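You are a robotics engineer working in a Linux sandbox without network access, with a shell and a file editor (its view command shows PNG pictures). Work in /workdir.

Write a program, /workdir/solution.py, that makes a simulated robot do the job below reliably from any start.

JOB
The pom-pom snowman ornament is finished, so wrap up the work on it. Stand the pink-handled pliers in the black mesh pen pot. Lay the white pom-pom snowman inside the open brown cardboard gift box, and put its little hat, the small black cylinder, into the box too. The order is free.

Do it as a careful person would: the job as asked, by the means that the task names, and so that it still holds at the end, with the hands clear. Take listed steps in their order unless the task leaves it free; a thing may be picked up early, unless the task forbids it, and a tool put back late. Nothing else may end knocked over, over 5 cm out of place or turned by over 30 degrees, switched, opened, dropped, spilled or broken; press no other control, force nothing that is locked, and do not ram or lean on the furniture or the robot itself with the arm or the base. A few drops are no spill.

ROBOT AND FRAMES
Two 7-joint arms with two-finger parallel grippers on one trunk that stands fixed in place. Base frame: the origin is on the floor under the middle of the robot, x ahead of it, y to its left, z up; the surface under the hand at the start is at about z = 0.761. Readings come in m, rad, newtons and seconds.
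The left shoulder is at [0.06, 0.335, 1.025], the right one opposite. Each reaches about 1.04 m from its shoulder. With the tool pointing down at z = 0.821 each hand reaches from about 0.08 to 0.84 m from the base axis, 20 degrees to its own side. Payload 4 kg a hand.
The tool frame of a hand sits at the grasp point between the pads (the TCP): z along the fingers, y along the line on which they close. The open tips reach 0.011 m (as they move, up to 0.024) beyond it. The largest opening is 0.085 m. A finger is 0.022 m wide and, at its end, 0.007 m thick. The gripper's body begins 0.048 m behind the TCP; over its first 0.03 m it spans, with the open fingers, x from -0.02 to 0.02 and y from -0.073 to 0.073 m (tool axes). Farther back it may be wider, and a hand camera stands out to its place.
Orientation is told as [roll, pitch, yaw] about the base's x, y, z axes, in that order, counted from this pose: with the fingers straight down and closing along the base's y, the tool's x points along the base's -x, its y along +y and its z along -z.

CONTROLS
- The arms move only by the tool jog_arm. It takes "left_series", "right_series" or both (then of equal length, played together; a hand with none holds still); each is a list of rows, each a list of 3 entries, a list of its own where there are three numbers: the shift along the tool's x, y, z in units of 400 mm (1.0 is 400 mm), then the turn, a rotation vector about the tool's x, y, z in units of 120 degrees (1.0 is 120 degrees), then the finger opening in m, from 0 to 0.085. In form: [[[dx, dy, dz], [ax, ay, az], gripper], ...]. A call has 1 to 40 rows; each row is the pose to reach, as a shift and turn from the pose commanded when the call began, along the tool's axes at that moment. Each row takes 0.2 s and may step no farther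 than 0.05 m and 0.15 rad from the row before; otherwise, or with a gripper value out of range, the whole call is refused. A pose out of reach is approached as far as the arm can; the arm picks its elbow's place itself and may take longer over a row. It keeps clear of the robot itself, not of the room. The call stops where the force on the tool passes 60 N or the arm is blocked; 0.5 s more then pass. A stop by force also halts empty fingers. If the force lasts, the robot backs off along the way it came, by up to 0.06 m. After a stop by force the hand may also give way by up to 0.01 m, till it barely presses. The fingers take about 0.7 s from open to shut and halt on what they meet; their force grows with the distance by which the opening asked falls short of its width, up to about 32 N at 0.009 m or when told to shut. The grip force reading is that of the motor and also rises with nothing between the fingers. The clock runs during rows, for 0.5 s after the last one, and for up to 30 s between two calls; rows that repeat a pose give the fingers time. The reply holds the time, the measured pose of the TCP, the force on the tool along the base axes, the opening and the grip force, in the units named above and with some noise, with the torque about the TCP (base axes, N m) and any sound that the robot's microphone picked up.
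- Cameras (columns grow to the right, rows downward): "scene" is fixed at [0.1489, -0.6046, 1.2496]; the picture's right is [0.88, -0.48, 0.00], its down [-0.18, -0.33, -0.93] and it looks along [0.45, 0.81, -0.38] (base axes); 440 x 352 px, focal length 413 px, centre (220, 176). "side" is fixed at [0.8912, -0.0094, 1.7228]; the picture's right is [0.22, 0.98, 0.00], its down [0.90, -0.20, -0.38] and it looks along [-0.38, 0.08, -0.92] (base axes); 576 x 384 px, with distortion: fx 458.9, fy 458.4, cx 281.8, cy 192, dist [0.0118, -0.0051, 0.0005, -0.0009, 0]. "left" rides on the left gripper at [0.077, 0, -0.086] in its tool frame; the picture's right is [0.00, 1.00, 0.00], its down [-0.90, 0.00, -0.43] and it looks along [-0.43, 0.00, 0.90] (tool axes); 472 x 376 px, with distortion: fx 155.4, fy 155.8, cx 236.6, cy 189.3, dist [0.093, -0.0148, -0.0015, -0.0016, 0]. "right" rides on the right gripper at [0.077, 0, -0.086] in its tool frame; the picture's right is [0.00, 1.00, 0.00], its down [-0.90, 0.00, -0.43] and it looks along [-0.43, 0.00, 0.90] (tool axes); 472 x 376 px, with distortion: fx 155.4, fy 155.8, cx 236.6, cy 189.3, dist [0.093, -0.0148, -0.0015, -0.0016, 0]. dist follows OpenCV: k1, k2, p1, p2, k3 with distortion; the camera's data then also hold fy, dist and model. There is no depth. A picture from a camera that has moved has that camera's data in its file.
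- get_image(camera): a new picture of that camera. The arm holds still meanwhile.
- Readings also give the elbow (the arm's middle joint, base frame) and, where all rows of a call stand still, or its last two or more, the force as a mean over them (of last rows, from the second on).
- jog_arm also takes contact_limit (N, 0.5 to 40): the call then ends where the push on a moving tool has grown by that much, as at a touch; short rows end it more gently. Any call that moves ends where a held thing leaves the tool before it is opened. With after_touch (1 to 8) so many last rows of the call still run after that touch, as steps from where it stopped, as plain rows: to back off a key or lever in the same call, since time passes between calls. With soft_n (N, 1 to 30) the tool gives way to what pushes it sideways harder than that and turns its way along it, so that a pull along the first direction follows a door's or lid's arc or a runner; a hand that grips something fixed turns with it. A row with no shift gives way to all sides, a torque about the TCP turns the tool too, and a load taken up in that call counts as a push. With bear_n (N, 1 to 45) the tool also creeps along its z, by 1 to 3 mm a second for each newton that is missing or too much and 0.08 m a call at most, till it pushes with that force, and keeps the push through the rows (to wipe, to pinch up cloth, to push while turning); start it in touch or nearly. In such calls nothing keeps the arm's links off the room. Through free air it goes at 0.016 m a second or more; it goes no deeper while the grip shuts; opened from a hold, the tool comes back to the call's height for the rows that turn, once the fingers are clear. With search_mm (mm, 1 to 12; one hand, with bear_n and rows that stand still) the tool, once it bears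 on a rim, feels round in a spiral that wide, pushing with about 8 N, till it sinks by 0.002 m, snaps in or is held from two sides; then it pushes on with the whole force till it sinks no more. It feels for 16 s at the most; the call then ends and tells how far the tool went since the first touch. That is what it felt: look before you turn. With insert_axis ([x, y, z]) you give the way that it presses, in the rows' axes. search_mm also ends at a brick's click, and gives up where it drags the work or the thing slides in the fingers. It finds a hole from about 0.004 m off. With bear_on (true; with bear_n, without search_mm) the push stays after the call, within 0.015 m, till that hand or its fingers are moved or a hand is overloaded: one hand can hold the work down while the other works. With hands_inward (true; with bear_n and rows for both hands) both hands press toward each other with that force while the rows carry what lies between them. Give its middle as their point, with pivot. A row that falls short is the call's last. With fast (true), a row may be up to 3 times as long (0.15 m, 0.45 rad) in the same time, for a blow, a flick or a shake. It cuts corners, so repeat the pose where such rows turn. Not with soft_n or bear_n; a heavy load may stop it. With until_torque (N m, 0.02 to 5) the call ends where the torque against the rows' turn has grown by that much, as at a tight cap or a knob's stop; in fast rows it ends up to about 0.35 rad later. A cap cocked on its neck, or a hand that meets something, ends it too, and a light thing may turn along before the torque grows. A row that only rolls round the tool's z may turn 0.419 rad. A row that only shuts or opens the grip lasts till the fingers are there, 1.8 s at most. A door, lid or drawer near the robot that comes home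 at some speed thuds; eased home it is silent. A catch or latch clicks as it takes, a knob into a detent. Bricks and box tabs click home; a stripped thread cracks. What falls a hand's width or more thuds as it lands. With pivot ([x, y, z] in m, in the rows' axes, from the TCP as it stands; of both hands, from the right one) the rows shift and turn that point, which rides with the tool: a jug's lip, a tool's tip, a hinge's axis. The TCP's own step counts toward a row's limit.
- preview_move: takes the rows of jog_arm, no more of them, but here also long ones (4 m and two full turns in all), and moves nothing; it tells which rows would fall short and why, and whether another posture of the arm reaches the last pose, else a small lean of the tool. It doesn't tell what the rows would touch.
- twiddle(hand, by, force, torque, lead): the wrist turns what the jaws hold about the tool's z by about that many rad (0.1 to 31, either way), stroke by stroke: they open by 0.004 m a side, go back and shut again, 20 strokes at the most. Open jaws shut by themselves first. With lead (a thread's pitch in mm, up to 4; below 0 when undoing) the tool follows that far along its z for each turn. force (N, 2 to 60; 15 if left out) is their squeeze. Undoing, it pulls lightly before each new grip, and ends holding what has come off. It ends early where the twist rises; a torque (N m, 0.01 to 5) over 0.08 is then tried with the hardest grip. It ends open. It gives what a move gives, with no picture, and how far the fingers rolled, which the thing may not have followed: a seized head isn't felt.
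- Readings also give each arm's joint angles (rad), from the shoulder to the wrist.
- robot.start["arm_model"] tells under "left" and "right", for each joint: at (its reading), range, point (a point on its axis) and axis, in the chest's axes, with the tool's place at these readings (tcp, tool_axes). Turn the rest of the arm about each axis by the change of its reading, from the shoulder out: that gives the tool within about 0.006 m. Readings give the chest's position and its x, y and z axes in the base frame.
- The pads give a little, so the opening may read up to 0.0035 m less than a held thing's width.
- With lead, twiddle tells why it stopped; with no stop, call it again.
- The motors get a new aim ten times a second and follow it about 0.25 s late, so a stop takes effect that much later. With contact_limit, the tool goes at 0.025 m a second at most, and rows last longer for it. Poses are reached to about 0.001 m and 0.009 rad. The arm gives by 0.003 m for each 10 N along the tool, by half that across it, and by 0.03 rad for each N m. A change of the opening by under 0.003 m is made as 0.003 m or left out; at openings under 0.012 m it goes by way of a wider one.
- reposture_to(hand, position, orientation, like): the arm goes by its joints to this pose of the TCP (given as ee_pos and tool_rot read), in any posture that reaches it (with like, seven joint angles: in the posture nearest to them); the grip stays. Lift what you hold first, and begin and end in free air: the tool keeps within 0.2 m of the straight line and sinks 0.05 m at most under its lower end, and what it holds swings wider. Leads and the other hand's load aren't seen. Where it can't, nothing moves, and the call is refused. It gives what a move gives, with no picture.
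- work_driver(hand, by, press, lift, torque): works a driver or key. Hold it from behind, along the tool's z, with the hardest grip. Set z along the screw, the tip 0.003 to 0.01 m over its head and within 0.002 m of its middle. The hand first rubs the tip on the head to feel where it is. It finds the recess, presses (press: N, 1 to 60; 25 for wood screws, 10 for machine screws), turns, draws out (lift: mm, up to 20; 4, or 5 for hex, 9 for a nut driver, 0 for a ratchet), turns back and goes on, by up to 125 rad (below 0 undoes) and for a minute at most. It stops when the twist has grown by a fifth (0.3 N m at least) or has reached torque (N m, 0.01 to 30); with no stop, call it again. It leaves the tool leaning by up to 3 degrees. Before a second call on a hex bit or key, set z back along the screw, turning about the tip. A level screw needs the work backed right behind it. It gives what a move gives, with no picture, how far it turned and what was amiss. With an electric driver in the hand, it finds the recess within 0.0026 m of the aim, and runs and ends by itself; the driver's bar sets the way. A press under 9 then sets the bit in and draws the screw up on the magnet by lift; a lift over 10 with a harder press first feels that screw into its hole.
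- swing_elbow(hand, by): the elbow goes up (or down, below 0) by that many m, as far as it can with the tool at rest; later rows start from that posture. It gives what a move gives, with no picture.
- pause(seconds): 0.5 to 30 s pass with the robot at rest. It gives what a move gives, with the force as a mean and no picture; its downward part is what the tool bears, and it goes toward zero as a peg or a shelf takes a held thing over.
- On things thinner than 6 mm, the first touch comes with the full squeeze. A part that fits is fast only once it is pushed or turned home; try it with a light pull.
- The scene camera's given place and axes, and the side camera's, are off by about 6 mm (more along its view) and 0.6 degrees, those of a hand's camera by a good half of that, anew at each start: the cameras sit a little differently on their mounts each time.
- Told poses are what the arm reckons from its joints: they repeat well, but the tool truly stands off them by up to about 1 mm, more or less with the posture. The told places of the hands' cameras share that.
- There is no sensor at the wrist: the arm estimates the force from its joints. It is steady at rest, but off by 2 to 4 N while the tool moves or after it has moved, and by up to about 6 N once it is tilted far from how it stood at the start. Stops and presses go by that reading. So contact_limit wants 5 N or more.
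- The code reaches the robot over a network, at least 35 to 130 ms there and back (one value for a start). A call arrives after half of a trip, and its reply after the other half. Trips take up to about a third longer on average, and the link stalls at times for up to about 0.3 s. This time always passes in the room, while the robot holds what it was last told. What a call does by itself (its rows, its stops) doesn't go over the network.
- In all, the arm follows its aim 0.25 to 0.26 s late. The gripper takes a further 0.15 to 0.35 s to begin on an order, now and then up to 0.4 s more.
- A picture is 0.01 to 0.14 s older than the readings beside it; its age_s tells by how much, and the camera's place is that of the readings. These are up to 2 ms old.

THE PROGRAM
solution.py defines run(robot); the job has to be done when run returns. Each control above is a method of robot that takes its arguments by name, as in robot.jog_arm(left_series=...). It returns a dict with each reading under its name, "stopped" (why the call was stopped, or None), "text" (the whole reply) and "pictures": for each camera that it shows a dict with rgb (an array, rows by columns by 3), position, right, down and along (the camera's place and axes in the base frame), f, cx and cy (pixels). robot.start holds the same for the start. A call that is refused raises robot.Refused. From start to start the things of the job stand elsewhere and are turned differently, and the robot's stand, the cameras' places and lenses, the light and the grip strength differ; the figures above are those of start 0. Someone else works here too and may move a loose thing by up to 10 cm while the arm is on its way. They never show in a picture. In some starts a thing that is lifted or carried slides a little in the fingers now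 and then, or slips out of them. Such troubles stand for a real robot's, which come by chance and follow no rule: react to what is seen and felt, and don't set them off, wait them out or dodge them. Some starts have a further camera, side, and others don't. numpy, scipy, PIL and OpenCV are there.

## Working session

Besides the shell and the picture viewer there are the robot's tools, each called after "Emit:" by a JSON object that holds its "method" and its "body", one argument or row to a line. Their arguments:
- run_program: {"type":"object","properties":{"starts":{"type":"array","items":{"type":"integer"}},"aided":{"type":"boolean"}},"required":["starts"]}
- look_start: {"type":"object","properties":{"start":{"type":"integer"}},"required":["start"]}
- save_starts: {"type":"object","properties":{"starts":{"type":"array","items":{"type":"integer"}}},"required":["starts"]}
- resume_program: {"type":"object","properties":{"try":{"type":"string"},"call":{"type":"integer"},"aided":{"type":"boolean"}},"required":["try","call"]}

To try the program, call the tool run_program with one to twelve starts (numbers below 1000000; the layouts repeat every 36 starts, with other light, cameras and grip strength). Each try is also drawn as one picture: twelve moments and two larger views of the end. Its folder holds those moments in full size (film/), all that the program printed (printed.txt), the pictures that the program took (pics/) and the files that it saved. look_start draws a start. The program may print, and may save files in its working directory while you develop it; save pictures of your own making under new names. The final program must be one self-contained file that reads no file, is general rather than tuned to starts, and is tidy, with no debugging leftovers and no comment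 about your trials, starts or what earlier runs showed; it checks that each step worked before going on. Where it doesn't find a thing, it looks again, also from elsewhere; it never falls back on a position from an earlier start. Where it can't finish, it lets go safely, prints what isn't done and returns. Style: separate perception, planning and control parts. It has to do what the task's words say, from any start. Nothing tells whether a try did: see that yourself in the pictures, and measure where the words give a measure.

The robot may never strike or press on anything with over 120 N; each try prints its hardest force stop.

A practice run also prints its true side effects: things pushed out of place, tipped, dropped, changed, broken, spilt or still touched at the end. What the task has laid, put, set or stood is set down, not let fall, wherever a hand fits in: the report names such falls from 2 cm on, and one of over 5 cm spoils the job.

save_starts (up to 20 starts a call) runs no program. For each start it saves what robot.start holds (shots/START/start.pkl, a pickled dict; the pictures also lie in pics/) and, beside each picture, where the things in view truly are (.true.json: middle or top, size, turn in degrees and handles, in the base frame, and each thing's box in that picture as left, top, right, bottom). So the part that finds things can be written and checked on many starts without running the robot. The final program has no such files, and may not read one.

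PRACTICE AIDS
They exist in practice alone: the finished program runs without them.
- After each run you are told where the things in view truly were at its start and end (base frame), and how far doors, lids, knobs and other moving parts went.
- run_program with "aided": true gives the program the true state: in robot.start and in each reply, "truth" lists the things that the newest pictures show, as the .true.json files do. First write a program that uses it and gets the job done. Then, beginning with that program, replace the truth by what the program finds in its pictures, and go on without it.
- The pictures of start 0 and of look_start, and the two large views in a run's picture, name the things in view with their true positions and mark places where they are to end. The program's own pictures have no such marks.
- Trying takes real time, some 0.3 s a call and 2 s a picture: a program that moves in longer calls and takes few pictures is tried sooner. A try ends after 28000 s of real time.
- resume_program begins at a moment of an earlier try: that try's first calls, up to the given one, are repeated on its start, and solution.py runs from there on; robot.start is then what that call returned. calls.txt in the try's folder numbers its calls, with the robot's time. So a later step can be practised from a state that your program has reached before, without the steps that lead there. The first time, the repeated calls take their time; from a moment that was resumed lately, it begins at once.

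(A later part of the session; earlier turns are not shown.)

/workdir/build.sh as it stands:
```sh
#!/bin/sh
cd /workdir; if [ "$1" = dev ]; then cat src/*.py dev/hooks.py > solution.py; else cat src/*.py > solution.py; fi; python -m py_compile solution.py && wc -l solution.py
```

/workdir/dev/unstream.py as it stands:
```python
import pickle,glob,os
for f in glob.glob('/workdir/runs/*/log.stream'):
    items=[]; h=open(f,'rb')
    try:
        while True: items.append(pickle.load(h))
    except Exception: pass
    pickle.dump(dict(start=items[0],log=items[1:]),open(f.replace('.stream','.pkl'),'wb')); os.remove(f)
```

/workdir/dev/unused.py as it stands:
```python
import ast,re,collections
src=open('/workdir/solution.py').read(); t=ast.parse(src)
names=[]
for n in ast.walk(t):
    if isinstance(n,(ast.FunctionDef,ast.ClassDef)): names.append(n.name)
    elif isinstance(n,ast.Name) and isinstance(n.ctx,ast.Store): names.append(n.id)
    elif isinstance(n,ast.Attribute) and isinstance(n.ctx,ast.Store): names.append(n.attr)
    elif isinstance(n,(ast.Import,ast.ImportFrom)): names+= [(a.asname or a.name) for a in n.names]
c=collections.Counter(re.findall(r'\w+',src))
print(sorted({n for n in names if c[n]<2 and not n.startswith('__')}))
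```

```bash
cd /workdir && python dev/brief.py 046 >/dev/null 2>&1; sed -n 14,75p runs/046_start314/calls.log | cut -c1-150
```

```text
      search box 12 views ([738, -60, 796], 'tilt', 0, 'agree 0.97', '') true [0, 0, 0]
      search pot 12 views ([854, 147, 810], 'tilt', 0, 'agree 0.80', '') true [0, 0, 0]
      search pliers 12 views ([522, -37, 766], 'tilt', 0, 'agree 0.78', '') true [0, 0, 0]
      search snowman 12 views ([689, -177, 787], 'tilt', 0, 'agree 0.74', '') true [0, 0, 0]
      search hat 12 views ([644, -76, 772], 'tilt', 0, 'agree 0.72', '') true [0, 0, 0]
      plan hat ('right', 48, 'tilt', 0) 0.6s
42 pick r 6  [644, -76, 947] [0, 0, -180] q [0.4, 0.9, -0.1, 0.8, 0.1, 1.5, -0.4] F [-1, 0, 1] w 0.0484 0.0  
   look 5 ['right'] 
      plan hat ('right', 48, 'tilt', 16) 0.9s
44 pick r 4  [638, -77, 905] [0, 16, -165] q [0.4, 0.7, -0.1, 1.4, 0.2, 0.8, -0.3] F [1, 0, -1] w 0.0484 0.0  
   look 6 ['right'] 
46 pick r 3  [638, -78, 853] [0, 16, -165] q [0.4, 0.8, -0.1, 1.4, 0.2, 0.7, -0.3] F [0, 0, 1] w 0.0484 0.0  
   look 7 ['right'] 
      UNCONFIRMED box sight 0.78 agree 0.89 shift 28
      search box 1 views ([756, -81, 796], 'tilt', 0, 'agree 0.89', '') true [0, 0, 0]
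48 pick r 1  [637, -78, 849] [0, 16, -165] q [0.4, 0.8, -0.1, 1.4, 0.2, 0.7, -0.3] F [0, 1, 0] w 0.0484 0.0  
50 pick r 3 G [638, -78, 793] [0, 16, -165] q [0.4, 0.9, -0.1, 1.5, 0.2, 0.6, -0.3] F [0, -1, 2] w 0.048 0.1  
   look 8 ['right'] 
52 pick r 1  [638, -79, 793] [0, 16, -165] q [0.4, 0.9, -0.1, 1.5, 0.2, 0.6, -0.3] F [0, -2, 2] w 0.0244 22.8  
54 pick/rise r 7  [637, -78, 914] [0, 16, -165] q [0.4, 0.7, -0.1, 1.3, 0.2, 0.8, -0.3] F [0, -1, -2] w 0.0244 22.7  
   look 9 ['right'] load hat seen True merit 0.79 slid 0 d[0, 0, 0] [0, 0, 0]
58 place r 11  [767, -68, 935] [9, 21, -90] q [0.1, 1.1, -0.5, 0.6, 0.2, 1.2, 1.2] F [0, -1, 0] w 0.0244 23.2  
   look 10 ['right', 'scene', 'side'] load hat seen True merit 0.90 slid 0 d[0, 0, 0] [0, 0, 0]
60 place r 1  [766, -69, 915] [9, 21, -90] q [0.1, 1.1, -0.5, 0.7, 0.2, 1.2, 1.2] F [1, -1, 0] w 0.0244 22.9  
   look 11 ['right'] load hat seen True merit 0.90 slid 0 d[0, 0, 0] [0, 0, 0]
63 place r 5  [766, -68, 878] [9, 21, -91] q [0.1, 1.1, -0.5, 0.7, 0.2, 1.1, 1.2] F [0, 1, 0] w 0.0244 22.9  
   look 12 ['right'] load hat seen True merit 0.90 slid 0 d[0, 0, 0] [0, 0, 0]
64 place r 1  [767, -68, 874] [9, 21, -91] q [0.1, 1.1, -0.6, 0.7, 0.2, 1.1, 1.2] F [0, 0, 1] w 0.0244 23.1  
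66 place r 2 G [767, -69, 840] [9, 21, -91] q [0.1, 1.2, -0.6, 0.8, 0.2, 1.0, 1.2] F [0, 0, 1] w 0.0244 22.5  
   look 13 ['right'] load hat seen True merit 0.89 slid 0 d[0, 0, 0] [0, 0, 0]
68 place r 3 G [767, -68, 801] [9, 20, -90] q [0.1, 1.2, -0.5, 0.8, 0.2, 1.0, 1.2] F [0, 0, 1] w 0.0244 22.8  
   look 14 ['right'] load hat seen True merit 0.77 slid 0 d[0, 0, 0] [0, 0, 0]
71 place/let_go r 1  [766, -68, 799] [9, 21, -90] q [0.1, 1.2, -0.5, 0.8, 0.2, 1.0, 1.2] F [-1, 0, 1] w 0.032 0.0  
74 place r 11  [766, -68, 839] [9, 21, -90] q [0.1, 1.2, -0.6, 0.8, 0.2, 1.0, 1.2] F [0, -1, -2] w 0.032 0.0  
75 place/rise r 4  [766, -68, 910] [9, 21, -90] q [0.1, 1.1, -0.6, 0.6, 0.2, 1.2, 1.2] F [-1, -1, -1] w 0.032 0.0  
   look 15 ['right', 'scene', 'side'] 
      search hat 3 views ([770, -56, 776], 'tilt', 0, 'agree 0.92', 'stowed') true [0, 0, 0]
      plan snowman ('right', 66, 'tilt', 16) 2.5s
82 pick r 15  [665, -181, 946] [0, 16, 170] q [0.3, 0.6, 0.0, 1.3, 0.1, 0.9, -0.5] F [2, 0, 0] w 0.066 0.0  
   look 16 ['right'] 
      plan snowman ('right', 66, 'tilt', 10) 4.0s
88 pick r 3  [669, -186, 905] [-9, 0, 170] q [0.1, 0.8, -0.2, 1.1, -0.0, 1.2, -0.3] F [0, -1, 0] w 0.066 0.0  
   look 17 ['right'] 
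89 pick r 3  [669, -184, 863] [-10, 0, 171] q [0.1, 0.9, -0.2, 1.1, -0.1, 1.1, -0.3] F [-1, 0, 1] w 0.066 0.1  
   look 18 ['right'] 
90 pick r 1  [669, -186, 859] [-10, 0, 172] q [0.1, 0.9, -0.2, 1.1, -0.0, 1.1, -0.3] F [0, 0, 2] w 0.066 0.1  
93 pick r 3 G [670, -186, 802] [-10, 0, 172] q [0.1, 0.9, -0.2, 1.2, -0.0, 1.0, -0.3] F [0, 0, 2] w 0.066 0.1  
   look 19 ['right'] 
95 pick r 1  [670, -186, 804] [-10, 1, 172] q [0.1, 0.9, -0.2, 1.2, -0.0, 1.0, -0.3] F [0, 0, 3] w 0.0236 4.8  
97 pick/rise r 6  [670, -186, 923] [-10, 0, 172] q [0.1, 0.8, -0.2, 1.0, -0.1, 1.2, -0.3] F [0, 0, -1] w 0.0232 3.8  
   look 20 ['right'] load snowman seen True merit 0.63 slid 0 d[0, 0, 0] [0, 0, 0]
102 place r 18  [738, -100, 954] [6, -7, -69] q [0.3, 1.1, -0.3, 0.4, 0.4, 1.6, 1.5] F [0, -2, -1] w 0.0228 3.2  
   look 21 ['right', 'scene', 'side'] load snowman seen True merit 0.60 slid 0 d[0, 0, 0] [0, 0, 0]
104 place r 1  [743, -99, 933] [5, -7, -68] q [0.3, 1.1, -0.3, 0.3, 0.4, 1.6, 1.5] F [1, 0, 0] w 0.0228 2.9  
   look 22 ['right'] load snowman seen True merit 0.58 slid 0 d[0, 0, 0] [0, 0, 0]
106 place r 5  [754, -94, 896] [6, -7, -68] q [0.3, 1.2, -0.3, 0.4, 0.4, 1.5, 1.5] F [-1, -1, 1] w 0.0228 2.5  
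   look 23 ['right'] load snowman seen True merit 0.58 slid 0 d[0, 0, 0] [0, 0, 0]
107 place r 1  [755, -94, 894] [6, -7, -68] q [0.3, 1.2, -0.3, 0.4, 0.4, 1.5, 1.5] F [0, 0, 1] w 0.0228 2.8  
109 place r 2 G [754, -94, 859] [5, -7, -69] q [0.3, 1.2, -0.3, 0.4, 0.4, 1.4, 1.5] F [0, -1, 1] w 0.0228 3.1  
   look 24 ['right'] load snowman seen True merit 0.58 slid 0 d[0, 0, 0] [0, 0, 0]
111 place r 3 G [754, -94, 819] [6, -7, -68] q [0.3, 1.2, -0.3, 0.5, 0.4, 1.3, 1.5] F [1, -1, 1] w 0.0228 3.7  
   look 25 ['right'] load snowman seen True merit 0.47 slid 0 d[0, 0, 0] [0, 0, 0]
```

```bash
cd /workdir && ./build.sh && awk 'length>120' solution.py; python dev/unused.py; python -m pyflakes solution.py 2>&1 | head; python -c "import solution; print('imports ok')"; grep -n -i "open(\|pickle\|truth\|debug\|trial\|start [0-9]\|earlier\|todo\|sleep\|\.json\|imwrite" solution.py; sed -n 1,20p solution.py; grep -n "^# [A-Z]" solution.py; cp solution.py dev/solution_047.py
```

```text
1999 solution.py
[]
python3.13: No module named pyflakes
imports ok
470:    PARTNERS = 12       # earlier views that each new one is compared with
503:        """Finds the view's marks on the table again in earlier views."""
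"""Wrap up the snowman ornament: hat and snowman into the gift box, pliers into the pen pot.

Parts: geometry (frames, shapes, kinematics), perception (pictures to poses),
planning (poses to grasps and set-downs), control (motions) and the job itself.
All poses are 4 x 4 matrices in the base frame, lengths in m, angles in rad.
"""
import copy
import functools
import itertools
import zlib
from dataclasses import dataclass, replace

import cv2
import numpy as np
from scipy import optimize
from scipy.spatial.transform import Rotation

cv2.setNumThreads(1)

# ======================================================================================
21:# Geometry
272:# Perception
1157:# Planning
1537:# Control
1674:# The job
```

Emit:
{"method": "run_program", "body": {
  "starts": [1012,1015,1018,1021,1024,1027,1030,1033,1036,1039,1042,1045],
  "aided": false
}}

```text
start 1012: the program ran to its end; ended at 195 s after 129 calls; force stops 0; side effects: none; picture: runs/047_start1012/film.png
truly, at the start (base frame, m): cutting pliers middle [0.466, 0.049, 0.766], turned 48.0 degrees; pen pot middle [0.907, -0.043, 0.81], turned 147.0 degrees; pom-pom snowman middle [0.536, -0.151, 0.784]; gift box top [0.62, -0.108, 0.766], turned 133.0 degrees; toy hat crown middle [0.458, -0.09, 0.772], turned -142.0 degrees; gift box middle [0.621, -0.109, 0.797], turned 133.0 degrees; glue gun middle [0.494, -0.222, 0.81], turned 3.0 degrees; glue gun trigger middle [0.479, -0.223, 0.791], turned to -0.0 degrees (shut 0.0, open 16.0); pliers handle middle [0.483, 0.035, 0.766], turned to -0.0 degrees (shut 0.0, open 38.0); wire stand middle [0.529, -0.221, 0.767], turned to -0.0 degrees (shut 0.0, open 100.0); drip tile middle [0.572, -0.23, 0.763], turned -87.0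 degrees; checked ribbon middle [0.674, 0.17, 0.766], its own corners [[0.687, 0.194, 0.763], [0.615, 0.156, 0.761], [0.616, 0.155, 0.77], [0.687, 0.194, 0.772]], 36% lying open; ribbon spool middle [0.682, 0.167, 0.767], turned -69.0 degrees; pipe cleaner middle [0.691, 0.017, 0.763]
truly, at the end (base frame, m): cutting pliers middle [0.92, -0.058, 0.842], turned 156.0 degrees; pen pot middle [0.907, -0.043, 0.81], turned 147.0 degrees; pom-pom snowman middle [0.632, -0.116, 0.792]; gift box top [0.621, -0.109, 0.765], turned 133.0 degrees; toy hat crown middle [0.592, -0.111, 0.777], turned -128.0 degrees; gift box middle [0.621, -0.109, 0.796], turned 133.0 degrees
truly, parts that move: glue gun trigger turns from 0 (shut) to 16 (open) degrees: -0 at the start, -0 to -0 on the way, -0 at the end; pliers handle turns from 0 (shut) to 38 (open) degrees: -0 at the start, -0 to -0 on the way, 0 at the end; wire stand turns from 0 (shut) to 100 (open) degrees: -0 at the start, -0 to -0 on the way, -0 at the end; grey second winding arch turns from 0 (shut) to 120 (open) degrees: 0 at the start, 0 to 0 on the way, 0 at the end; grey first winding arch turns from 0 (shut) to 120 (open) degrees: -0 at the start, -0 to -0 on the way, -0 at the end; brown second winding arch turns from 0 (shut) to 120 (open) degrees: -0 at the start, -0 to -0 on the way, -0 at the end; heat switch slides from 0 (shut) to 5 (open) mm: -0 at the start, -0 to -0 on the way, -0 at the end; brown first winding arch turns from 0 (shut) to 120 (open) degrees: 0 at the start, 0 to 0 on the way, 0 at the end
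Setback with the hat: the cameras show the hat out of place.
Done: the hat into the box.
Done: the snowman into the box.
Done: the pliers into the pot.

start 1015: the program ran to its end; ended at 190 s after 134 calls; force stops 0; side effects: none; picture: runs/047_start1015/film.png
truly, at the start (base frame, m): cutting pliers middle [0.517, 0.062, 0.766], turned 134.0 degrees; pen pot middle [0.814, 0.272, 0.81], turned -177.0 degrees; pom-pom snowman middle [0.635, -0.128, 0.784]; gift box top [0.713, -0.006, 0.765], turned 164.0 degrees; toy hat crown middle [0.41, -0.237, 0.772], turned -100.0 degrees; gift box middle [0.713, -0.006, 0.796], turned 164.0 degrees; checked ribbon middle [0.507, 0.197, 0.766], its own corners [[0.498, 0.223, 0.763], [0.475, 0.145, 0.761], [0.476, 0.145, 0.77], [0.498, 0.223, 0.772]], 36% lying open; ribbon spool middle [0.514, 0.2, 0.767], turned -24.0 degrees; glue gun middle [0.656, -0.208, 0.81], turned 48.0 degrees; glue gun trigger middle [0.647, -0.219, 0.791], turned to -0.0 degrees (shut 0.0, open 16.0); grey second winding arch middle [0.563, 0.287, 0.769], turned to 0.0 degrees (shut 0.0, open 120.0); pipe cleaner middle [0.579, 0.205, 0.763]; pliers handle middle [0.531, 0.078, 0.766], turned to -0.0 degrees (shut 0.0, open 38.0); pom-pom maker middle [0.569, 0.3, 0.771], turned -15.0 degrees; grey first winding arch middle [0.574, 0.312, 0.769], turned to -0.0 degrees (shut 0.0, open 120.0); brown second winding arch middle [0.576, 0.343, 0.769], turned to -0.0 degrees (shut 0.0, open 120.0)
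truly, at the end (base frame, m): cutting pliers middle [0.833, 0.263, 0.843], turned -168.0 degrees; pen pot middle [0.814, 0.272, 0.81], turned -177.0 degrees; pom-pom snowman middle [0.706, -0.006, 0.79]; gift box top [0.713, -0.006, 0.765], turned 164.0 degrees; toy hat crown middle [0.739, 0.014, 0.776], turned 151.0 degrees; gift box middle [0.713, -0.006, 0.796], turned 164.0 degrees
truly, parts that move: glue gun trigger turns from 0 (shut) to 16 (open) degrees: -0 at the start, -0 to -0 on the way, -0 at the end; grey second winding arch turns from 0 (shut) to 120 (open) degrees: 0 at the start, 0 to 0 on the way, 0 at the end; pliers handle turns from 0 (shut) to 38 (open) degrees: -0 at the start, -0 to -0 on the way, 0 at the end; grey first winding arch turns from 0 (shut) to 120 (open) degrees: -0 at the start, -0 to -0 on the way, -0 at the end; brown second winding arch turns from 0 (shut) to 120 (open) degrees: -0 at the start, -0 to -0 on the way, -0 at the end; brown first winding arch turns from 0 (shut) to 120 (open) degrees: 0 at the start, 0 to 0 on the way, 0 at the end; wire stand turns from 0 (shut) to 100 (open) degrees: -0 at the start, -0 to -0 on the way, -0 at the end; heat switch slides from 0 (shut) to 5 (open) mm: -0 at the start, -0 to -0 on the way, -0 at the end
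Setback with the hat: the cameras show the hat out of place.
Setback with the hat: what looked like the hat from afar is something else.
Done: the hat into the box.
Done: the snowman into the box.
Done: the pliers into the pot.

start 1018: the program ran to its end; ended at 183 s after 117 calls; force stops 0; side effects: none; picture: runs/047_start1018/film.png
truly, at the start (base frame, m): cutting pliers middle [0.674, 0.15, 0.766], turned -66.0 degrees; pen pot middle [0.995, 0.014, 0.81], turned -38.0 degrees; pom-pom snowman middle [0.642, -0.115, 0.784]; gift box top [0.746, -0.069, 0.765], turned -69.0 degrees; toy hat crown middle [0.566, 0.079, 0.772], turned -132.0 degrees; gift box middle [0.746, -0.069, 0.796], turned -69.0 degrees; glue gun middle [0.6, -0.187, 0.81], turned 3.0 degrees; glue gun trigger middle [0.585, -0.188, 0.791], turned to -0.0 degrees (shut 0.0, open 16.0); wire stand middle [0.635, -0.185, 0.767], turned to -0.0 degrees (shut 0.0, open 100.0); pliers handle middle [0.655, 0.14, 0.766], turned to 0.0 degrees (shut 0.0, open 38.0); drip tile middle [0.678, -0.195, 0.763], turned -87.0 degrees
truly, at the end (base frame, m): cutting pliers middle [1.008, -0.002, 0.842], turned 156.0 degrees; pen pot middle [0.995, 0.014, 0.81], turned -38.0 degrees; pom-pom snowman middle [0.749, -0.08, 0.79]; gift box top [0.746, -0.069, 0.765], turned -69.0 degrees; toy hat crown middle [0.76, -0.05, 0.776], turned 162.0 degrees; gift box middle [0.746, -0.069, 0.796], turned -69.0 degrees
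truly, parts that move: glue gun trigger turns from 0 (shut) to 16 (open) degrees: -0 at the start, -0 to -0 on the way, -0 at the end; wire stand turns from 0 (shut) to 100 (open) degrees: -0 at the start, -0 to -0 on the way, -0 at the end; pliers handle turns from 0 (shut) to 38 (open) degrees: 0 at the start, 0 to 0 on the way, -0 at the end; grey second winding arch turns from 0 (shut) to 120 (open) degrees: 0 at the start, 0 to 0 on the way, 0 at the end; grey first winding arch turns from 0 (shut) to 120 (open) degrees: -0 at the start, -0 to -0 on the way, -0 at the end; brown second winding arch turns from 0 (shut) to 120 (open) degrees: -0 at the start, -0 to -0 on the way, -0 at the end; brown first winding arch turns from 0 (shut) to 120 (open) degrees: 0 at the start, 0 to 0 on the way, 0 at the end
Done: the hat into the box.
Done: the snowman into the box.
Done: the pliers into the pot.

start 1021: the program ran to its end; ended at 169 s after 112 calls; force stops 0; side effects: none; picture: runs/047_start1021/film.png
truly, at the start (base frame, m): cutting pliers middle [0.399, 0.564, 0.766], turned 127.0 degrees; pen pot middle [0.668, 0.77, 0.81], turned -87.0 degrees; pom-pom snowman middle [0.535, 0.372, 0.784]; gift box top [0.607, 0.467, 0.765], turned -4.0 degrees; toy hat crown middle [0.464, 0.458, 0.772], turned 93.0 degrees; gift box middle [0.607, 0.467, 0.796], turned -4.0 degrees; glue gun middle [0.556, 0.292, 0.81], turned 48.0 degrees; pliers handle middle [0.415, 0.578, 0.766], turned to -0.0 degrees (shut 0.0, open 38.0); pipe cleaner middle [0.526, 0.6, 0.763]; checked ribbon middle [0.407, 0.697, 0.766], its own corners [[0.398, 0.723, 0.763], [0.375, 0.645, 0.761], [0.376, 0.645, 0.77], [0.398, 0.723, 0.772]], 36% lying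 open; ribbon spool middle [0.414, 0.7, 0.767], turned -24.0 degrees; pipe cleaner middle [0.479, 0.705, 0.763]; drip tile middle [0.617, 0.342, 0.763], turned -42.0 degrees
truly, at the end (base frame, m): cutting pliers middle [0.688, 0.767, 0.841], turned -171.0 degrees; pen pot middle [0.668, 0.77, 0.81], turned -87.0 degrees; pom-pom snowman middle [0.619, 0.462, 0.789]; gift box top [0.607, 0.467, 0.765], turned -4.0 degrees; toy hat crown middle [0.597, 0.489, 0.776], turned 4.0 degrees; gift box middle [0.607, 0.467, 0.796], turned -4.0 degrees
truly, parts that move: pliers handle turns from 0 (shut) to 38 (open) degrees: -0 at the start, -0 to -0 on the way, 0 at the end; grey second winding arch turns from 0 (shut) to 120 (open) degrees: 0 at the start, 0 to 0 on the way, 0 at the end; grey first winding arch turns from 0 (shut) to 120 (open) degrees: -0 at the start, -0 to -0 on the way, -0 at the end; wire stand turns from 0 (shut) to 100 (open) degrees: -0 at the start, -0 to -0 on the way, -0 at the end; glue gun trigger turns from 0 (shut) to 16 (open) degrees: -0 at the start, -0 to -0 on the way, -0 at the end; heat switch slides from 0 (shut) to 5 (open) mm: -0 at the start, -0 to -0 on the way, -0 at the end; brown first winding arch turns from 0 (shut) to 120 (open) degrees: 0 at the start, 0 to 0 on the way, 0 at the end; brown second winding arch turns from 0 (shut) to 120 (open) degrees: -0 at the start, -0 to -0 on the way, -0 at the end
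Done: the hat into the box.
Done: the snowman into the box.
Done: the pliers into the pot.

start 1024: the program ran to its end; ended at 165 s after 109 calls; force stops 0; side effects: none; picture: runs/047_start1024/film.png
truly, at the start (base frame, m): cutting pliers middle [0.699, -0.002, 0.766], turned -90.0 degrees; pen pot middle [0.924, -0.027, 0.81], turned 35.0 degrees; pom-pom snowman middle [0.571, -0.115, 0.784]; gift box top [0.709, -0.263, 0.765], turned 119.0 degrees; toy hat crown middle [0.361, -0.074, 0.772], turned -119.0 degrees; gift box middle [0.709, -0.263, 0.796], turned 119.0 degrees; glue gun middle [0.529, -0.187, 0.81], turned 3.0 degrees; pliers handle middle [0.677, -0.004, 0.766], turned to -0.0 degrees (shut 0.0, open 38.0); glue gun trigger middle [0.514, -0.188, 0.791], turned to -0.0 degrees (shut 0.0, open 16.0); pipe cleaner middle [0.726, 0.053, 0.763]; checked ribbon middle [0.71, 0.205, 0.766], its own corners [[0.722, 0.23, 0.763], [0.651, 0.191, 0.761], [0.651, 0.191, 0.77], [0.722, 0.23, 0.772]], 36% lying open; ribbon spool middle [0.717, 0.202, 0.767], turned -69.0 degrees; drip tile middle [0.607, -0.195, 0.763], turned -87.0 degrees
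truly, at the end (base frame, m): cutting pliers middle [0.935, -0.041, 0.84], turned 155.0 degrees; pen pot middle [0.924, -0.027, 0.81], turned 35.0 degrees; pom-pom snowman middle [0.714, -0.275, 0.789]; gift box top [0.709, -0.263, 0.765], turned 119.0 degrees; toy hat crown middle [0.723, -0.241, 0.776], turned 169.0 degrees; gift box middle [0.709, -0.263, 0.796], turned 119.0 degrees
truly, parts that move: pliers handle turns from 0 (shut) to 38 (open) degrees: -0 at the start, -0 to -0 on the way, 0 at the end; glue gun trigger turns from 0 (shut) to 16 (open) degrees: -0 at the start, -0 to -0 on the way, -0 at the end; heat switch slides from 0 (shut) to 5 (open) mm: -0 at the start, -0 to -0 on the way, -0 at the end; wire stand turns from 0 (shut) to 100 (open) degrees: -0 at the start, -0 to -0 on the way, -0 at the end; grey second winding arch turns from 0 (shut) to 120 (open) degrees: 0 at the start, 0 to 0 on the way, 0 at the end; grey first winding arch turns from 0 (shut) to 120 (open) degrees: -0 at the start, -0 to -0 on the way, -0 at the end; brown first winding arch turns from 0 (shut) to 120 (open) degrees: 0 at the start, 0 to 0 on the way, 0 at the end
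Done: the hat into the box.
Done: the snowman into the box.
Done: the pliers into the pot.

start 1027: the program ran to its end; ended at 196 s after 129 calls; force stops 0; side effects: none; picture: runs/047_start1027/film.png
truly, at the start (base frame, m): cutting pliers middle [0.663, 0.279, 0.766], turned -127.0 degrees; pen pot middle [0.935, 0.121, 0.81], turned -140.0 degrees; pom-pom snowman middle [0.606, -0.08, 0.784]; gift box top [0.707, -0.056, 0.765], turned 127.0 degrees; toy hat crown middle [0.439, 0.049, 0.772], turned 3.0 degrees; gift box middle [0.707, -0.056, 0.796], turned 127.0 degrees; glue gun middle [0.564, -0.152, 0.81], turned 3.0 degrees; glue gun trigger middle [0.55, -0.152, 0.791], turned to -0.0 degrees (shut 0.0, open 16.0); drip tile middle [0.643, -0.159, 0.763], turned -87.0 degrees
truly, at the end (base frame, m): cutting pliers middle [0.95, 0.108, 0.842], turned 168.0 degrees; pen pot middle [0.935, 0.121, 0.81], turned -140.0 degrees; pom-pom snowman middle [0.704, -0.055, 0.789]; gift box top [0.707, -0.056, 0.765], turned 127.0 degrees; toy hat crown middle [0.733, -0.053, 0.776], turned 48.0 degrees; gift box middle [0.707, -0.056, 0.796], turned 127.0 degrees
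truly, parts that move: glue gun trigger turns from 0 (shut) to 16 (open) degrees: -0 at the start, -0 to -0 on the way, -0 at the end; pliers handle turns from 0 (shut) to 38 (open) degrees: 0 at the start, 0 to 0 on the way, -0 at the end; grey second winding arch turns from 0 (shut) to 120 (open) degrees: 0 at the start, 0 to 0 on the way, 0 at the end; grey first winding arch turns from 0 (shut) to 120 (open) degrees: -0 at the start, -0 to -0 on the way, -0 at the end; heat switch slides from 0 (shut) to 5 (open) mm: -0 at the start, -0 to -0 on the way, -0 at the end; wire stand turns from 0 (shut) to 100 (open) degrees: -0 at the start, -0 to -0 on the way, -0 at the end; brown second winding arch turns from 0 (shut) to 120 (open) degrees: -0 at the start, -0 to -0 on the way, -0 at the end; brown first winding arch turns from 0 (shut) to 120 (open) degrees: 0 at the start, 0 to 0 on the way, 0 at the end
Setback with the hat: the cameras show the hat out of place.
Done: the hat into the box.
Done: the snowman into the box.
Done: the pliers into the pot.

start 1030: the program ran to its end; ended at 167 s after 109 calls; force stops 0; side effects: none; picture: runs/047_start1030/film.png
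truly, at the start (base frame, m): cutting pliers middle [0.817, 0.104, 0.768], turned -8.0 degrees; pen pot middle [0.94, 0.024, 0.81], turned 92.0 degrees; pom-pom snowman middle [0.571, -0.115, 0.784]; gift box top [0.702, -0.292, 0.765], turned -167.0 degrees; toy hat crown middle [0.417, -0.081, 0.772], turned -112.0 degrees; gift box middle [0.702, -0.292, 0.796], turned -167.0 degrees; glue gun middle [0.529, -0.187, 0.81], turned 3.0 degrees; drip tile middle [0.607, -0.195, 0.763], turned -87.0 degrees
truly, at the end (base frame, m): cutting pliers middle [0.954, 0.009, 0.842], turned 158.0 degrees; pen pot middle [0.94, 0.024, 0.81], turned 92.0 degrees; pom-pom snowman middle [0.685, -0.298, 0.792]; gift box top [0.695, -0.295, 0.765], turned -166.0 degrees; toy hat crown middle [0.704, -0.265, 0.776], turned 129.0 degrees; gift box middle [0.695, -0.295, 0.796], turned -166.0 degrees
truly, parts that move: heat switch slides from 0 (shut) to 5 (open) mm: -0 at the start, -0 to -0 on the way, -0 at the end; glue gun trigger turns from 0 (shut) to 16 (open) degrees: -0 at the start, -0 to -0 on the way, -0 at the end; wire stand turns from 0 (shut) to 100 (open) degrees: -0 at the start, -0 to -0 on the way, -0 at the end; pliers handle turns from 0 (shut) to 38 (open) degrees: 0.2 at the start, -0 to 0.3 on the way, 0.3 at the end; grey second winding arch turns from 0 (shut) to 120 (open) degrees: 0 at the start, 0 to 0 on the way, 0 at the end; grey first winding arch turns from 0 (shut) to 120 (open) degrees: -0 at the start, -0 to -0 on the way, -0 at the end; brown first winding arch turns from 0 (shut) to 120 (open) degrees: 0 at the start, 0 to 0 on the way, 0 at the end
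Done: the hat into the box.
Done: the snowman into the box.
Done: the pliers into the pot.

start 1033: the program ran to its end; ended at 705 s after 535 calls; force stops 0; side effects: none; picture: runs/047_start1033/film.png
truly, at the start (base frame, m): cutting pliers middle [0.558, -0.048, 0.766], turned 50.0 degrees; pen pot middle [0.994, 0.01, 0.81], turned -95.0 degrees; pom-pom snowman middle [0.642, -0.186, 0.784]; gift box top [0.691, -0.072, 0.768], turned 143.0 degrees; toy hat crown middle [0.624, 0.072, 0.772], turned 106.0 degrees; gift box middle [0.69, -0.071, 0.799], turned 143.0 degrees; glue gun middle [0.6, -0.258, 0.81], turned 3.0 degrees; glue gun trigger middle [0.585, -0.258, 0.791], turned to -0.0 degrees (shut 0.0, open 16.0); drip tile middle [0.678, -0.265, 0.763], turned -87.0 degrees; pliers handle middle [0.576, -0.061, 0.766], turned to -0.0 degrees (shut 0.0, open 38.0)
truly, at the end (base frame, m): cutting pliers middle [1.013, 0.007, 0.842], turned -157.0 degrees; pen pot middle [0.994, 0.01, 0.81], turned -95.0 degrees; pom-pom snowman middle [0.69, -0.066, 0.794]; toy hat crown middle [0.725, -0.063, 0.78], turned -167.0 degrees; gift box middle [0.69, -0.07, 0.799], turned 143.0 degrees
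truly, parts that move: glue gun trigger turns from 0 (shut) to 16 (open) degrees: -0 at the start, -0 to -0 on the way, -0 at the end; pliers handle turns from 0 (shut) to 38 (open) degrees: -0 at the start, -0 to -0 on the way, -0 at the end; grey second winding arch turns from 0 (shut) to 120 (open) degrees: 0 at the start, 0 to 0 on the way, 0 at the end; grey first winding arch turns from 0 (shut) to 120 (open) degrees: -0 at the start, -0 to -0 on the way, -0 at the end; heat switch slides from 0 (shut) to 5 (open) mm: -0 at the start, -0 to -0 on the way, -0 at the end; brown second winding arch turns from 0 (shut) to 120 (open) degrees: -0 at the start, -0 to -0 on the way, -0 at the end; wire stand turns from 0 (shut) to 100 (open) degrees: -0 at the start, -0 to -0 on the way, -0 at the end; brown first winding arch turns from 0 (shut) to 120 (open) degrees: 0 at the start, 0 to 0 on the way, 0 at the end
Setback with the hat: the cameras show the hat out of place.
Setback with the pliers: the cameras show the pot out of place.
Setback with the pliers: the cameras show the pot out of place.
Setback with the pliers: the cameras show the pot out of place.
Setback with the pliers: the cameras show the pot out of place.
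Setback with the pliers: the cameras show the pot out of place.
Setback with the pliers: the cameras show the pot out of place.
Setback with the pliers: the cameras show the pot out of place.
Setback with the pliers: the cameras show the pot out of place.
Setback with the pliers: the cameras show the pot out of place.
Setback with the pliers: the cameras show the pot out of place.
Setback with the pliers: the cameras show the pot out of place.
Setback with the pliers: the cameras show the pot out of place.
Setback with the pliers: the cameras show the pot out of place.
Setback with the pliers: the cameras show the pot out of place.
Done: the hat into the box.
Done: the snowman into the box.
Done: the pliers into the pot.

start 1036: the program ran to its end; ended at 171 s after 116 calls; force stops 0; side effects: none; picture: runs/047_start1036/film.png
truly, at the start (base frame, m): cutting pliers middle [0.572, 0.138, 0.766], turned 78.0 degrees; pen pot middle [0.887, 0.058, 0.81], turned -54.0 degrees; pom-pom snowman middle [0.571, -0.115, 0.784]; gift box top [0.715, -0.087, 0.765], turned 143.0 degrees; toy hat crown middle [0.359, -0.018, 0.772], turned -137.0 degrees; gift box middle [0.715, -0.087, 0.796], turned 143.0 degrees; glue gun middle [0.529, -0.187, 0.81], turned 3.0 degrees; glue gun trigger middle [0.514, -0.188, 0.791], turned to -0.0 degrees (shut 0.0, open 16.0); pliers handle middle [0.593, 0.134, 0.766], turned to -0.0 degrees (shut 0.0, open 38.0); drip tile middle [0.607, -0.195, 0.763], turned -87.0 degrees; checked ribbon middle [0.71, 0.205, 0.766], its own corners [[0.722, 0.23, 0.763], [0.651, 0.191, 0.761], [0.651, 0.191, 0.77], [0.722, 0.23, 0.772]], 36% lying open; ribbon spool middle [0.717, 0.202, 0.767], turned -69.0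 degrees
truly, at the end (base frame, m): cutting pliers middle [0.903, 0.044, 0.842], turned 178.0 degrees; pen pot middle [0.887, 0.058, 0.81], turned -54.0 degrees; pom-pom snowman middle [0.713, -0.09, 0.789]; toy hat crown middle [0.742, -0.079, 0.776], turned -106.0 degrees; gift box middle [0.715, -0.087, 0.796], turned 143.0 degrees
truly, parts that move: glue gun trigger turns from 0 (shut) to 16 (open) degrees: -0 at the start, -0 to -0 on the way, -0 at the end; pliers handle turns from 0 (shut) to 38 (open) degrees: -0 at the start, -0 to -0 on the way, -0 at the end; grey second winding arch turns from 0 (shut) to 120 (open) degrees: 0 at the start, 0 to 0 on the way, 0 at the end; grey first winding arch turns from 0 (shut) to 120 (open) degrees: -0 at the start, -0 to -0 on the way, -0 at the end; brown second winding arch turns from 0 (shut) to 120 (open) degrees: -0 at the start, -0 to -0 on the way, -0 at the end; wire stand turns from 0 (shut) to 100 (open) degrees: -0 at the start, -0 to -0 on the way, -0 at the end; heat switch slides from 0 (shut) to 5 (open) mm: -0 at the start, -0 to -0 on the way, -0 at the end; brown first winding arch turns from 0 (shut) to 120 (open) degrees: 0 at the start, 0 to 0 on the way, 0 at the end
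Done: the hat into the box.
Done: the snowman into the box.
Done: the pliers into the pot.

start 1039: the program ran to its end; ended at 195 s after 130 calls; force stops 0; side effects: none; picture: runs/047_start1039/film.png
truly, at the start (base frame, m): cutting pliers middle [0.477, -0.008, 0.766], turned 39.0 degrees; pen pot middle [0.921, -0.06, 0.81], turned -136.0 degrees; pom-pom snowman middle [0.571, -0.186, 0.784]; gift box top [0.676, -0.14, 0.765], turned -24.0 degrees; toy hat crown middle [0.586, -0.029, 0.772], turned -142.0 degrees; gift box middle [0.676, -0.14, 0.796], turned -24.0 degrees; glue gun middle [0.529, -0.258, 0.81], turned 3.0 degrees; glue gun trigger middle [0.514, -0.258, 0.791], turned to -0.0 degrees (shut 0.0, open 16.0); pliers handle middle [0.492, -0.024, 0.766], turned to -0.0 degrees (shut 0.0, open 38.0); drip tile middle [0.607, -0.265, 0.763], turned -87.0 degrees; checked ribbon middle [0.71, 0.135, 0.766], its own corners [[0.722, 0.159, 0.763], [0.651, 0.12, 0.761], [0.651, 0.12, 0.77], [0.722, 0.159, 0.772]], 36% lying open; ribbon spool middle [0.717, 0.132, 0.767], turned -69.0 degrees; pipe cleaner middle [0.726, -0.018, 0.763]; pipe cleaner middle [0.766, 0.089, 0.763]
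truly, at the end (base frame, m): cutting pliers middle [0.93, -0.067, 0.844], turned -163.0 degrees; pen pot middle [0.921, -0.06, 0.81], turned -136.0 degrees; pom-pom snowman middle [0.668, -0.143, 0.791]; gift box top [0.675, -0.144, 0.765], turned -26.0 degrees; toy hat crown middle [0.699, -0.126, 0.776], turned 40.0 degrees; gift box middle [0.675, -0.144, 0.796], turned -26.0 degrees
truly, parts that move: glue gun trigger turns from 0 (shut) to 16 (open) degrees: -0 at the start, -0 to -0 on the way, -0 at the end; pliers handle turns from 0 (shut) to 38 (open) degrees: -0 at the start, -0 to -0 on the way, 0 at the end; grey second winding arch turns from 0 (shut) to 120 (open) degrees: 0 at the start, 0 to 0 on the way, 0 at the end; grey first winding arch turns from 0 (shut) to 120 (open) degrees: -0 at the start, -0 to -0 on the way, -0 at the end; brown second winding arch turns from 0 (shut) to 120 (open) degrees: -0 at the start, -0 to -0 on the way, -0 at the end; heat switch slides from 0 (shut) to 5 (open) mm: -0 at the start, -0 to -0 on the way, -0 at the end; wire stand turns from 0 (shut) to 100 (open) degrees: -0 at the start, -0 to -0 on the way, -0 at the end; brown first winding arch turns from 0 (shut) to 120 (open) degrees: 0 at the start, 0 to 0 on the way, 0 at the end
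Setback with the hat: the cameras show the hat out of place.
Done: the hat into the box.
Done: the snowman into the box.
Done: the pliers into the pot.

start 1042: the program ran to its end; ended at 203 s after 137 calls; force stops 0; side effects: none; picture: runs/047_start1042/film.png
truly, at the start (base frame, m): cutting pliers middle [0.776, 0.227, 0.766], turned -176.0 degrees; pen pot middle [0.776, 0.143, 0.81], turned 2.0 degrees; pom-pom snowman middle [0.685, -0.178, 0.784]; gift box top [0.727, -0.08, 0.765], turned 175.0 degrees; toy hat crown middle [0.517, -0.162, 0.772], turned 62.0 degrees; gift box middle [0.727, -0.08, 0.796], turned 175.0 degrees; checked ribbon middle [0.557, 0.147, 0.766], its own corners [[0.548, 0.173, 0.763], [0.525, 0.095, 0.761], [0.526, 0.095, 0.77], [0.548, 0.173, 0.772]], 36% lying open; ribbon spool middle [0.564, 0.15, 0.767], turned -24.0 degrees; grey second winding arch middle [0.613, 0.237, 0.769], turned to 0.0 degrees (shut 0.0, open 120.0); pom-pom maker middle [0.619, 0.25, 0.771], turned -15.0 degrees; grey first winding arch middle [0.624, 0.262, 0.769], turned to -0.0 degrees (shut 0.0, open 120.0); pipe cleaner middle [0.629, 0.155, 0.763]; brown second winding arch middle [0.626, 0.293, 0.769], turned to -0.0 degrees (shut 0.0, open 120.0); glue gun middle [0.706, -0.258, 0.81], turned 48.0 degrees; glue gun trigger middle [0.697, -0.269, 0.791], turned to -0.0 degrees (shut 0.0, open 16.0)
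truly, at the end (base frame, m): cutting pliers middle [0.789, 0.128, 0.842], turned 155.0 degrees; pen pot middle [0.776, 0.143, 0.81], turned 2.0 degrees; pom-pom snowman middle [0.726, -0.082, 0.789]; gift box top [0.727, -0.08, 0.765], turned 175.0 degrees; toy hat crown middle [0.74, -0.057, 0.776], turned -33.0 degrees; gift box middle [0.727, -0.08, 0.796], turned 175.0 degrees
truly, parts that move: grey second winding arch turns from 0 (shut) to 120 (open) degrees: 0 at the start, 0 to 0 on the way, 0 at the end; grey first winding arch turns from 0 (shut) to 120 (open) degrees: -0 at the start, -0 to -0 on the way, -0 at the end; brown second winding arch turns from 0 (shut) to 120 (open) degrees: -0 at the start, -0 to -0 on the way, -0 at the end; glue gun trigger turns from 0 (shut) to 16 (open) degrees: -0 at the start, -0 to -0 on the way, -0 at the end; brown first winding arch turns from 0 (shut) to 120 (open) degrees: 0 at the start, 0 to 0 on the way, 0 at the end; wire stand turns from 0 (shut) to 100 (open) degrees: -0 at the start, -0 to -0 on the way, -0 at the end; heat switch slides from 0 (shut) to 5 (open) mm: -0 at the start, -0 to -0 on the way, -0 at the end; pliers handle turns from 0 (shut) to 38 (open) degrees: -0 at the start, -0 to 1.2 on the way, 1.2 at the end
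Setback with the pliers: the pliers had to be moved to a better place first.
Done: the hat into the box.
Done: the snowman into the box.
Done: the pliers into the pot.

start 1045: the program ran to its end; ended at 185 s after 129 calls; force stops 0; side effects: none; picture: runs/047_start1045/film.png
truly, at the start (base frame, m): cutting pliers middle [0.709, 0.069, 0.772], turned 104.0 degrees; pen pot middle [0.827, 0.229, 0.81], turned -123.0 degrees; pom-pom snowman middle [0.685, -0.178, 0.784]; gift box top [0.747, -0.073, 0.765], turned 179.0 degrees; toy hat crown middle [0.587, -0.232, 0.772], turned 117.0 degrees; gift box middle [0.747, -0.073, 0.796], turned 179.0 degrees; glue gun middle [0.706, -0.258, 0.81], turned 48.0 degrees
truly, at the end (base frame, m): cutting pliers middle [0.839, 0.216, 0.844], turned -175.0 degrees; pen pot middle [0.827, 0.229, 0.81], turned -123.0 degrees; pom-pom snowman middle [0.736, -0.075, 0.79]; gift box top [0.747, -0.073, 0.765], turned 179.0 degrees; toy hat crown middle [0.765, -0.049, 0.776], turned 27.0 degrees; gift box middle [0.747, -0.073, 0.796], turned 179.0 degrees
truly, parts that move: grey second winding arch turns from 0 (shut) to 120 (open) degrees: 0 at the start, 0 to 0 on the way, 0 at the end; grey first winding arch turns from 0 (shut) to 120 (open) degrees: -0 at the start, -0 to -0 on the way, -0 at the end; brown second winding arch turns from 0 (shut) to 120 (open) degrees: -0 at the start, -0 to -0 on the way, -0 at the end; brown first winding arch turns from 0 (shut) to 120 (open) degrees: 0 at the start, 0 to 0 on the way, 0 at the end; pliers handle turns from 0 (shut) to 38 (open) degrees: 0.2 at the start, -0 to 2.4 on the way, 2.4 at the end; wire stand turns from 0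 (shut) to 100 (open) degrees: -0 at the start, -0 to -0 on the way, -0 at the end; heat switch slides from 0 (shut) to 5 (open) mm: -0 at the start, -0 to -0 on the way, -0 at the end; glue gun trigger turns from 0 (shut) to 16 (open) degrees: -0 at the start, -0 to -0 on the way, -0 at the end
Setback with the hat: the cameras show the hat out of place.
Done: the hat into the box.
Done: the snowman into the box.
Done: the pliers into the pot.
```

```bash
cd /workdir && ./build.sh dev
```

```text
2054 solution.py
```

Emit:
{"method": "run_program", "body": {
  "starts": [1033]
}}

```text
start 1033: the program ran to its end; ended at 225 s after 146 calls; force stops 0; side effects: none; picture: runs/048_start1033/film.png
truly, at the start (base frame, m): cutting pliers middle [0.558, -0.048, 0.766], turned 50.0 degrees; pen pot middle [0.994, 0.01, 0.81], turned -95.0 degrees; pom-pom snowman middle [0.642, -0.186, 0.784]; gift box top [0.691, -0.072, 0.768], turned 143.0 degrees; toy hat crown middle [0.624, 0.072, 0.772], turned 106.0 degrees; gift box middle [0.69, -0.071, 0.799], turned 143.0 degrees; glue gun middle [0.6, -0.258, 0.81], turned 3.0 degrees; glue gun trigger middle [0.585, -0.258, 0.791], turned to -0.0 degrees (shut 0.0, open 16.0); drip tile middle [0.678, -0.265, 0.763], turned -87.0 degrees; pliers handle middle [0.576, -0.061, 0.766], turned to -0.0 degrees (shut 0.0, open 38.0)
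truly, at the end (base frame, m): cutting pliers middle [1.003, 0.006, 0.834], turned -159.0 degrees; pen pot middle [0.994, 0.01, 0.81], turned -95.0 degrees; pom-pom snowman middle [0.677, -0.069, 0.791]; gift box top [0.691, -0.072, 0.768], turned 143.0 degrees; toy hat crown middle [0.697, -0.042, 0.778], turned 56.0 degrees; gift box middle [0.69, -0.071, 0.799], turned 143.0 degrees
truly, parts that move: glue gun trigger turns from 0 (shut) to 16 (open) degrees: -0 at the start, -0 to -0 on the way, -0 at the end; pliers handle turns from 0 (shut) to 38 (open) degrees: -0 at the start, -0 to 4 on the way, -0 at the end; grey second winding arch turns from 0 (shut) to 120 (open) degrees: 0 at the start, 0 to 0 on the way, 0 at the end; grey first winding arch turns from 0 (shut) to 120 (open) degrees: -0 at the start, -0 to -0 on the way, -0 at the end; wire stand turns from 0 (shut) to 100 (open) degrees: -0 at the start, -0 to -0 on the way, -0 at the end; heat switch slides from 0 (shut) to 5 (open) mm: -0 at the start, -0 to -0 on the way, -0 at the end; brown first winding arch turns from 0 (shut) to 120 (open) degrees: 0 at the start, 0 to 0 on the way, 0 at the end; brown second winding arch turns from 0 (shut) to 120 (open) degrees: -0 at the start, -0 to -0 on the way, -0 at the end
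Setback with the snowman: the cameras show the snowman out of place.
Setback with the pliers: the hand stopped short on its way down to the pliers.
Done: the hat into the box.
Done: the snowman into the box.
Done: the pliers into the pot.
t 225 looks 48 cpu 70 mem 249
```

```bash
cd /workdir && ls runs/047_start1033; sed -n 98,150p runs/047_start1033/calls.txt | cut -c1-150; ls runs/047_start1033/pics | wc -l; cat runs/047_start1033/pics/$(ls runs/047_start1033/pics | grep left.json | sed -n 9p) | tr -d ' \n' | cut -c1-600; echo; grep -n "UNCONF\|search pot" runs/043_start292/calls.log runs/045_start310/calls.log
```

```text
calls.txt
film
film.png
pics
printed.txt
solution.py
98 170.3 s jog_arm
99 170.3 s get_image
100 171.2 s jog_arm
101 174.1 s jog_arm
102 174.2 s get_image
103 175.7 s jog_arm
104 177.6 s jog_arm
105 177.7 s get_image
106 179.0 s jog_arm
107 183.1 s jog_arm
108 183.2 s get_image
109 183.2 s get_image
110 183.3 s get_image
111 186.5 s jog_arm
112 186.5 s get_image
113 186.6 s get_image
114 186.6 s get_image
115 187.3 s get_image
116 187.4 s get_image
117 187.4 s get_image
118 190.5 s jog_arm
119 190.5 s get_image
120 190.6 s get_image
121 190.6 s get_image
122 194.2 s jog_arm
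123 194.3 s get_image
124 194.4 s get_image
125 194.4 s get_image
126 195.0 s get_image
127 195.1 s get_image
128 195.1 s get_image
129 200.1 s jog_arm
130 201.5 s jog_arm
131 204.0 s jog_arm
132 205.2 s jog_arm
133 205.9 s jog_arm
134 208.4 s jog_arm
135 208.5 s get_image
136 208.6 s get_image
137 208.6 s get_image
138 214.6 s jog_arm
139 214.6 s get_image
140 217.1 s jog_arm
141 217.1 s get_image
142 218.4 s jog_arm
143 218.4 s get_image
144 219.5 s jog_arm
145 222.2 s jog_arm
146 222.3 s get_image
147 223.8 s jog_arm
148 226.5 s jog_arm
149 226.5 s get_image
150 231.3 s jog_arm
578
{"position":[0.734,-0.0082,1.0345],"right":[0.713,-0.6521,0.2579],"down":[-0.7001,-0.6827,0.2093],"along":[0.0396,-0.3298,-0.9433],"f":155.4,"cx":236.6,"cy":189.3,"fy":155.8,"dist":[0.093,-0.0148,-0.0015,-0.0016,0],"model":"radial","age_s":0.114}

runs/043_start292/calls.log:15:      search pot 12 views ([903, -42, 810], 'tilt', 0, 'agree 0.72', '') true [907, -43, 810]
runs/043_start292/calls.log:42:      UNCONFIRMED hat sight 0.69 agree 0.01 shift 27
runs/043_start292/calls.log:80:      UNCONFIRMED pot sight 1.00 agree 0.90 shift 15
runs/043_start292/calls.log:81:      search pot 3 views ([898, -28, 810], 'tilt', 0, 'agree 0.90', '') true [907, -43, 810]
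runs/043_start292/calls.log:87:      UNCONFIRMED pot sight 1.00 agree 0.91 shift 14
runs/043_start292/calls.log:88:      search pot 3 views ([898, -28, 810], 'tilt', 0, 'agree 0.91', '') true [907, -43, 810]
runs/043_start292/calls.log:143:      UNCONFIRMED pliers sight 1.00 agree 0.66 shift 15
runs/043_start292/calls.log:147:      UNCONFIRMED pliers sight 1.00 agree 0.73 shift 40
runs/045_start310/calls.log:10:      search pot 8 views ([938, 23, 810], 'tilt', 0, 'agree 0.85', '') true [0, 0, 0]
runs/045_start310/calls.log:37:      UNCONFIRMED pot sight 0.60 agree 0.00 shift 74
runs/045_start310/calls.log:38:      search pot 1 views NOT FOUND true [0, 0, 0]
runs/045_start310/calls.log:46:      search pot 5 views ([941, 25, 810], 'tilt', 0, 'agree 0.59', '') true [0, 0, 0]
runs/045_start310/calls.log:84:      UNCONFIRMED pot sight 0.75 agree 0.87 shift 9
runs/045_start310/calls.log:85:      search pot 1 views ([929, 25, 810], 'tilt', 0, 'agree 0.87', '') true [0, 0, 0]
runs/045_start310/calls.log:97:      UNCONFIRMED pot sight 1.00 agree 0.73 shift 12
runs/045_start310/calls.log:98:      search pot 3 views ([941, 26, 810], 'tilt', 0, 'agree 0.73', '') true [0, 0, 0]
```

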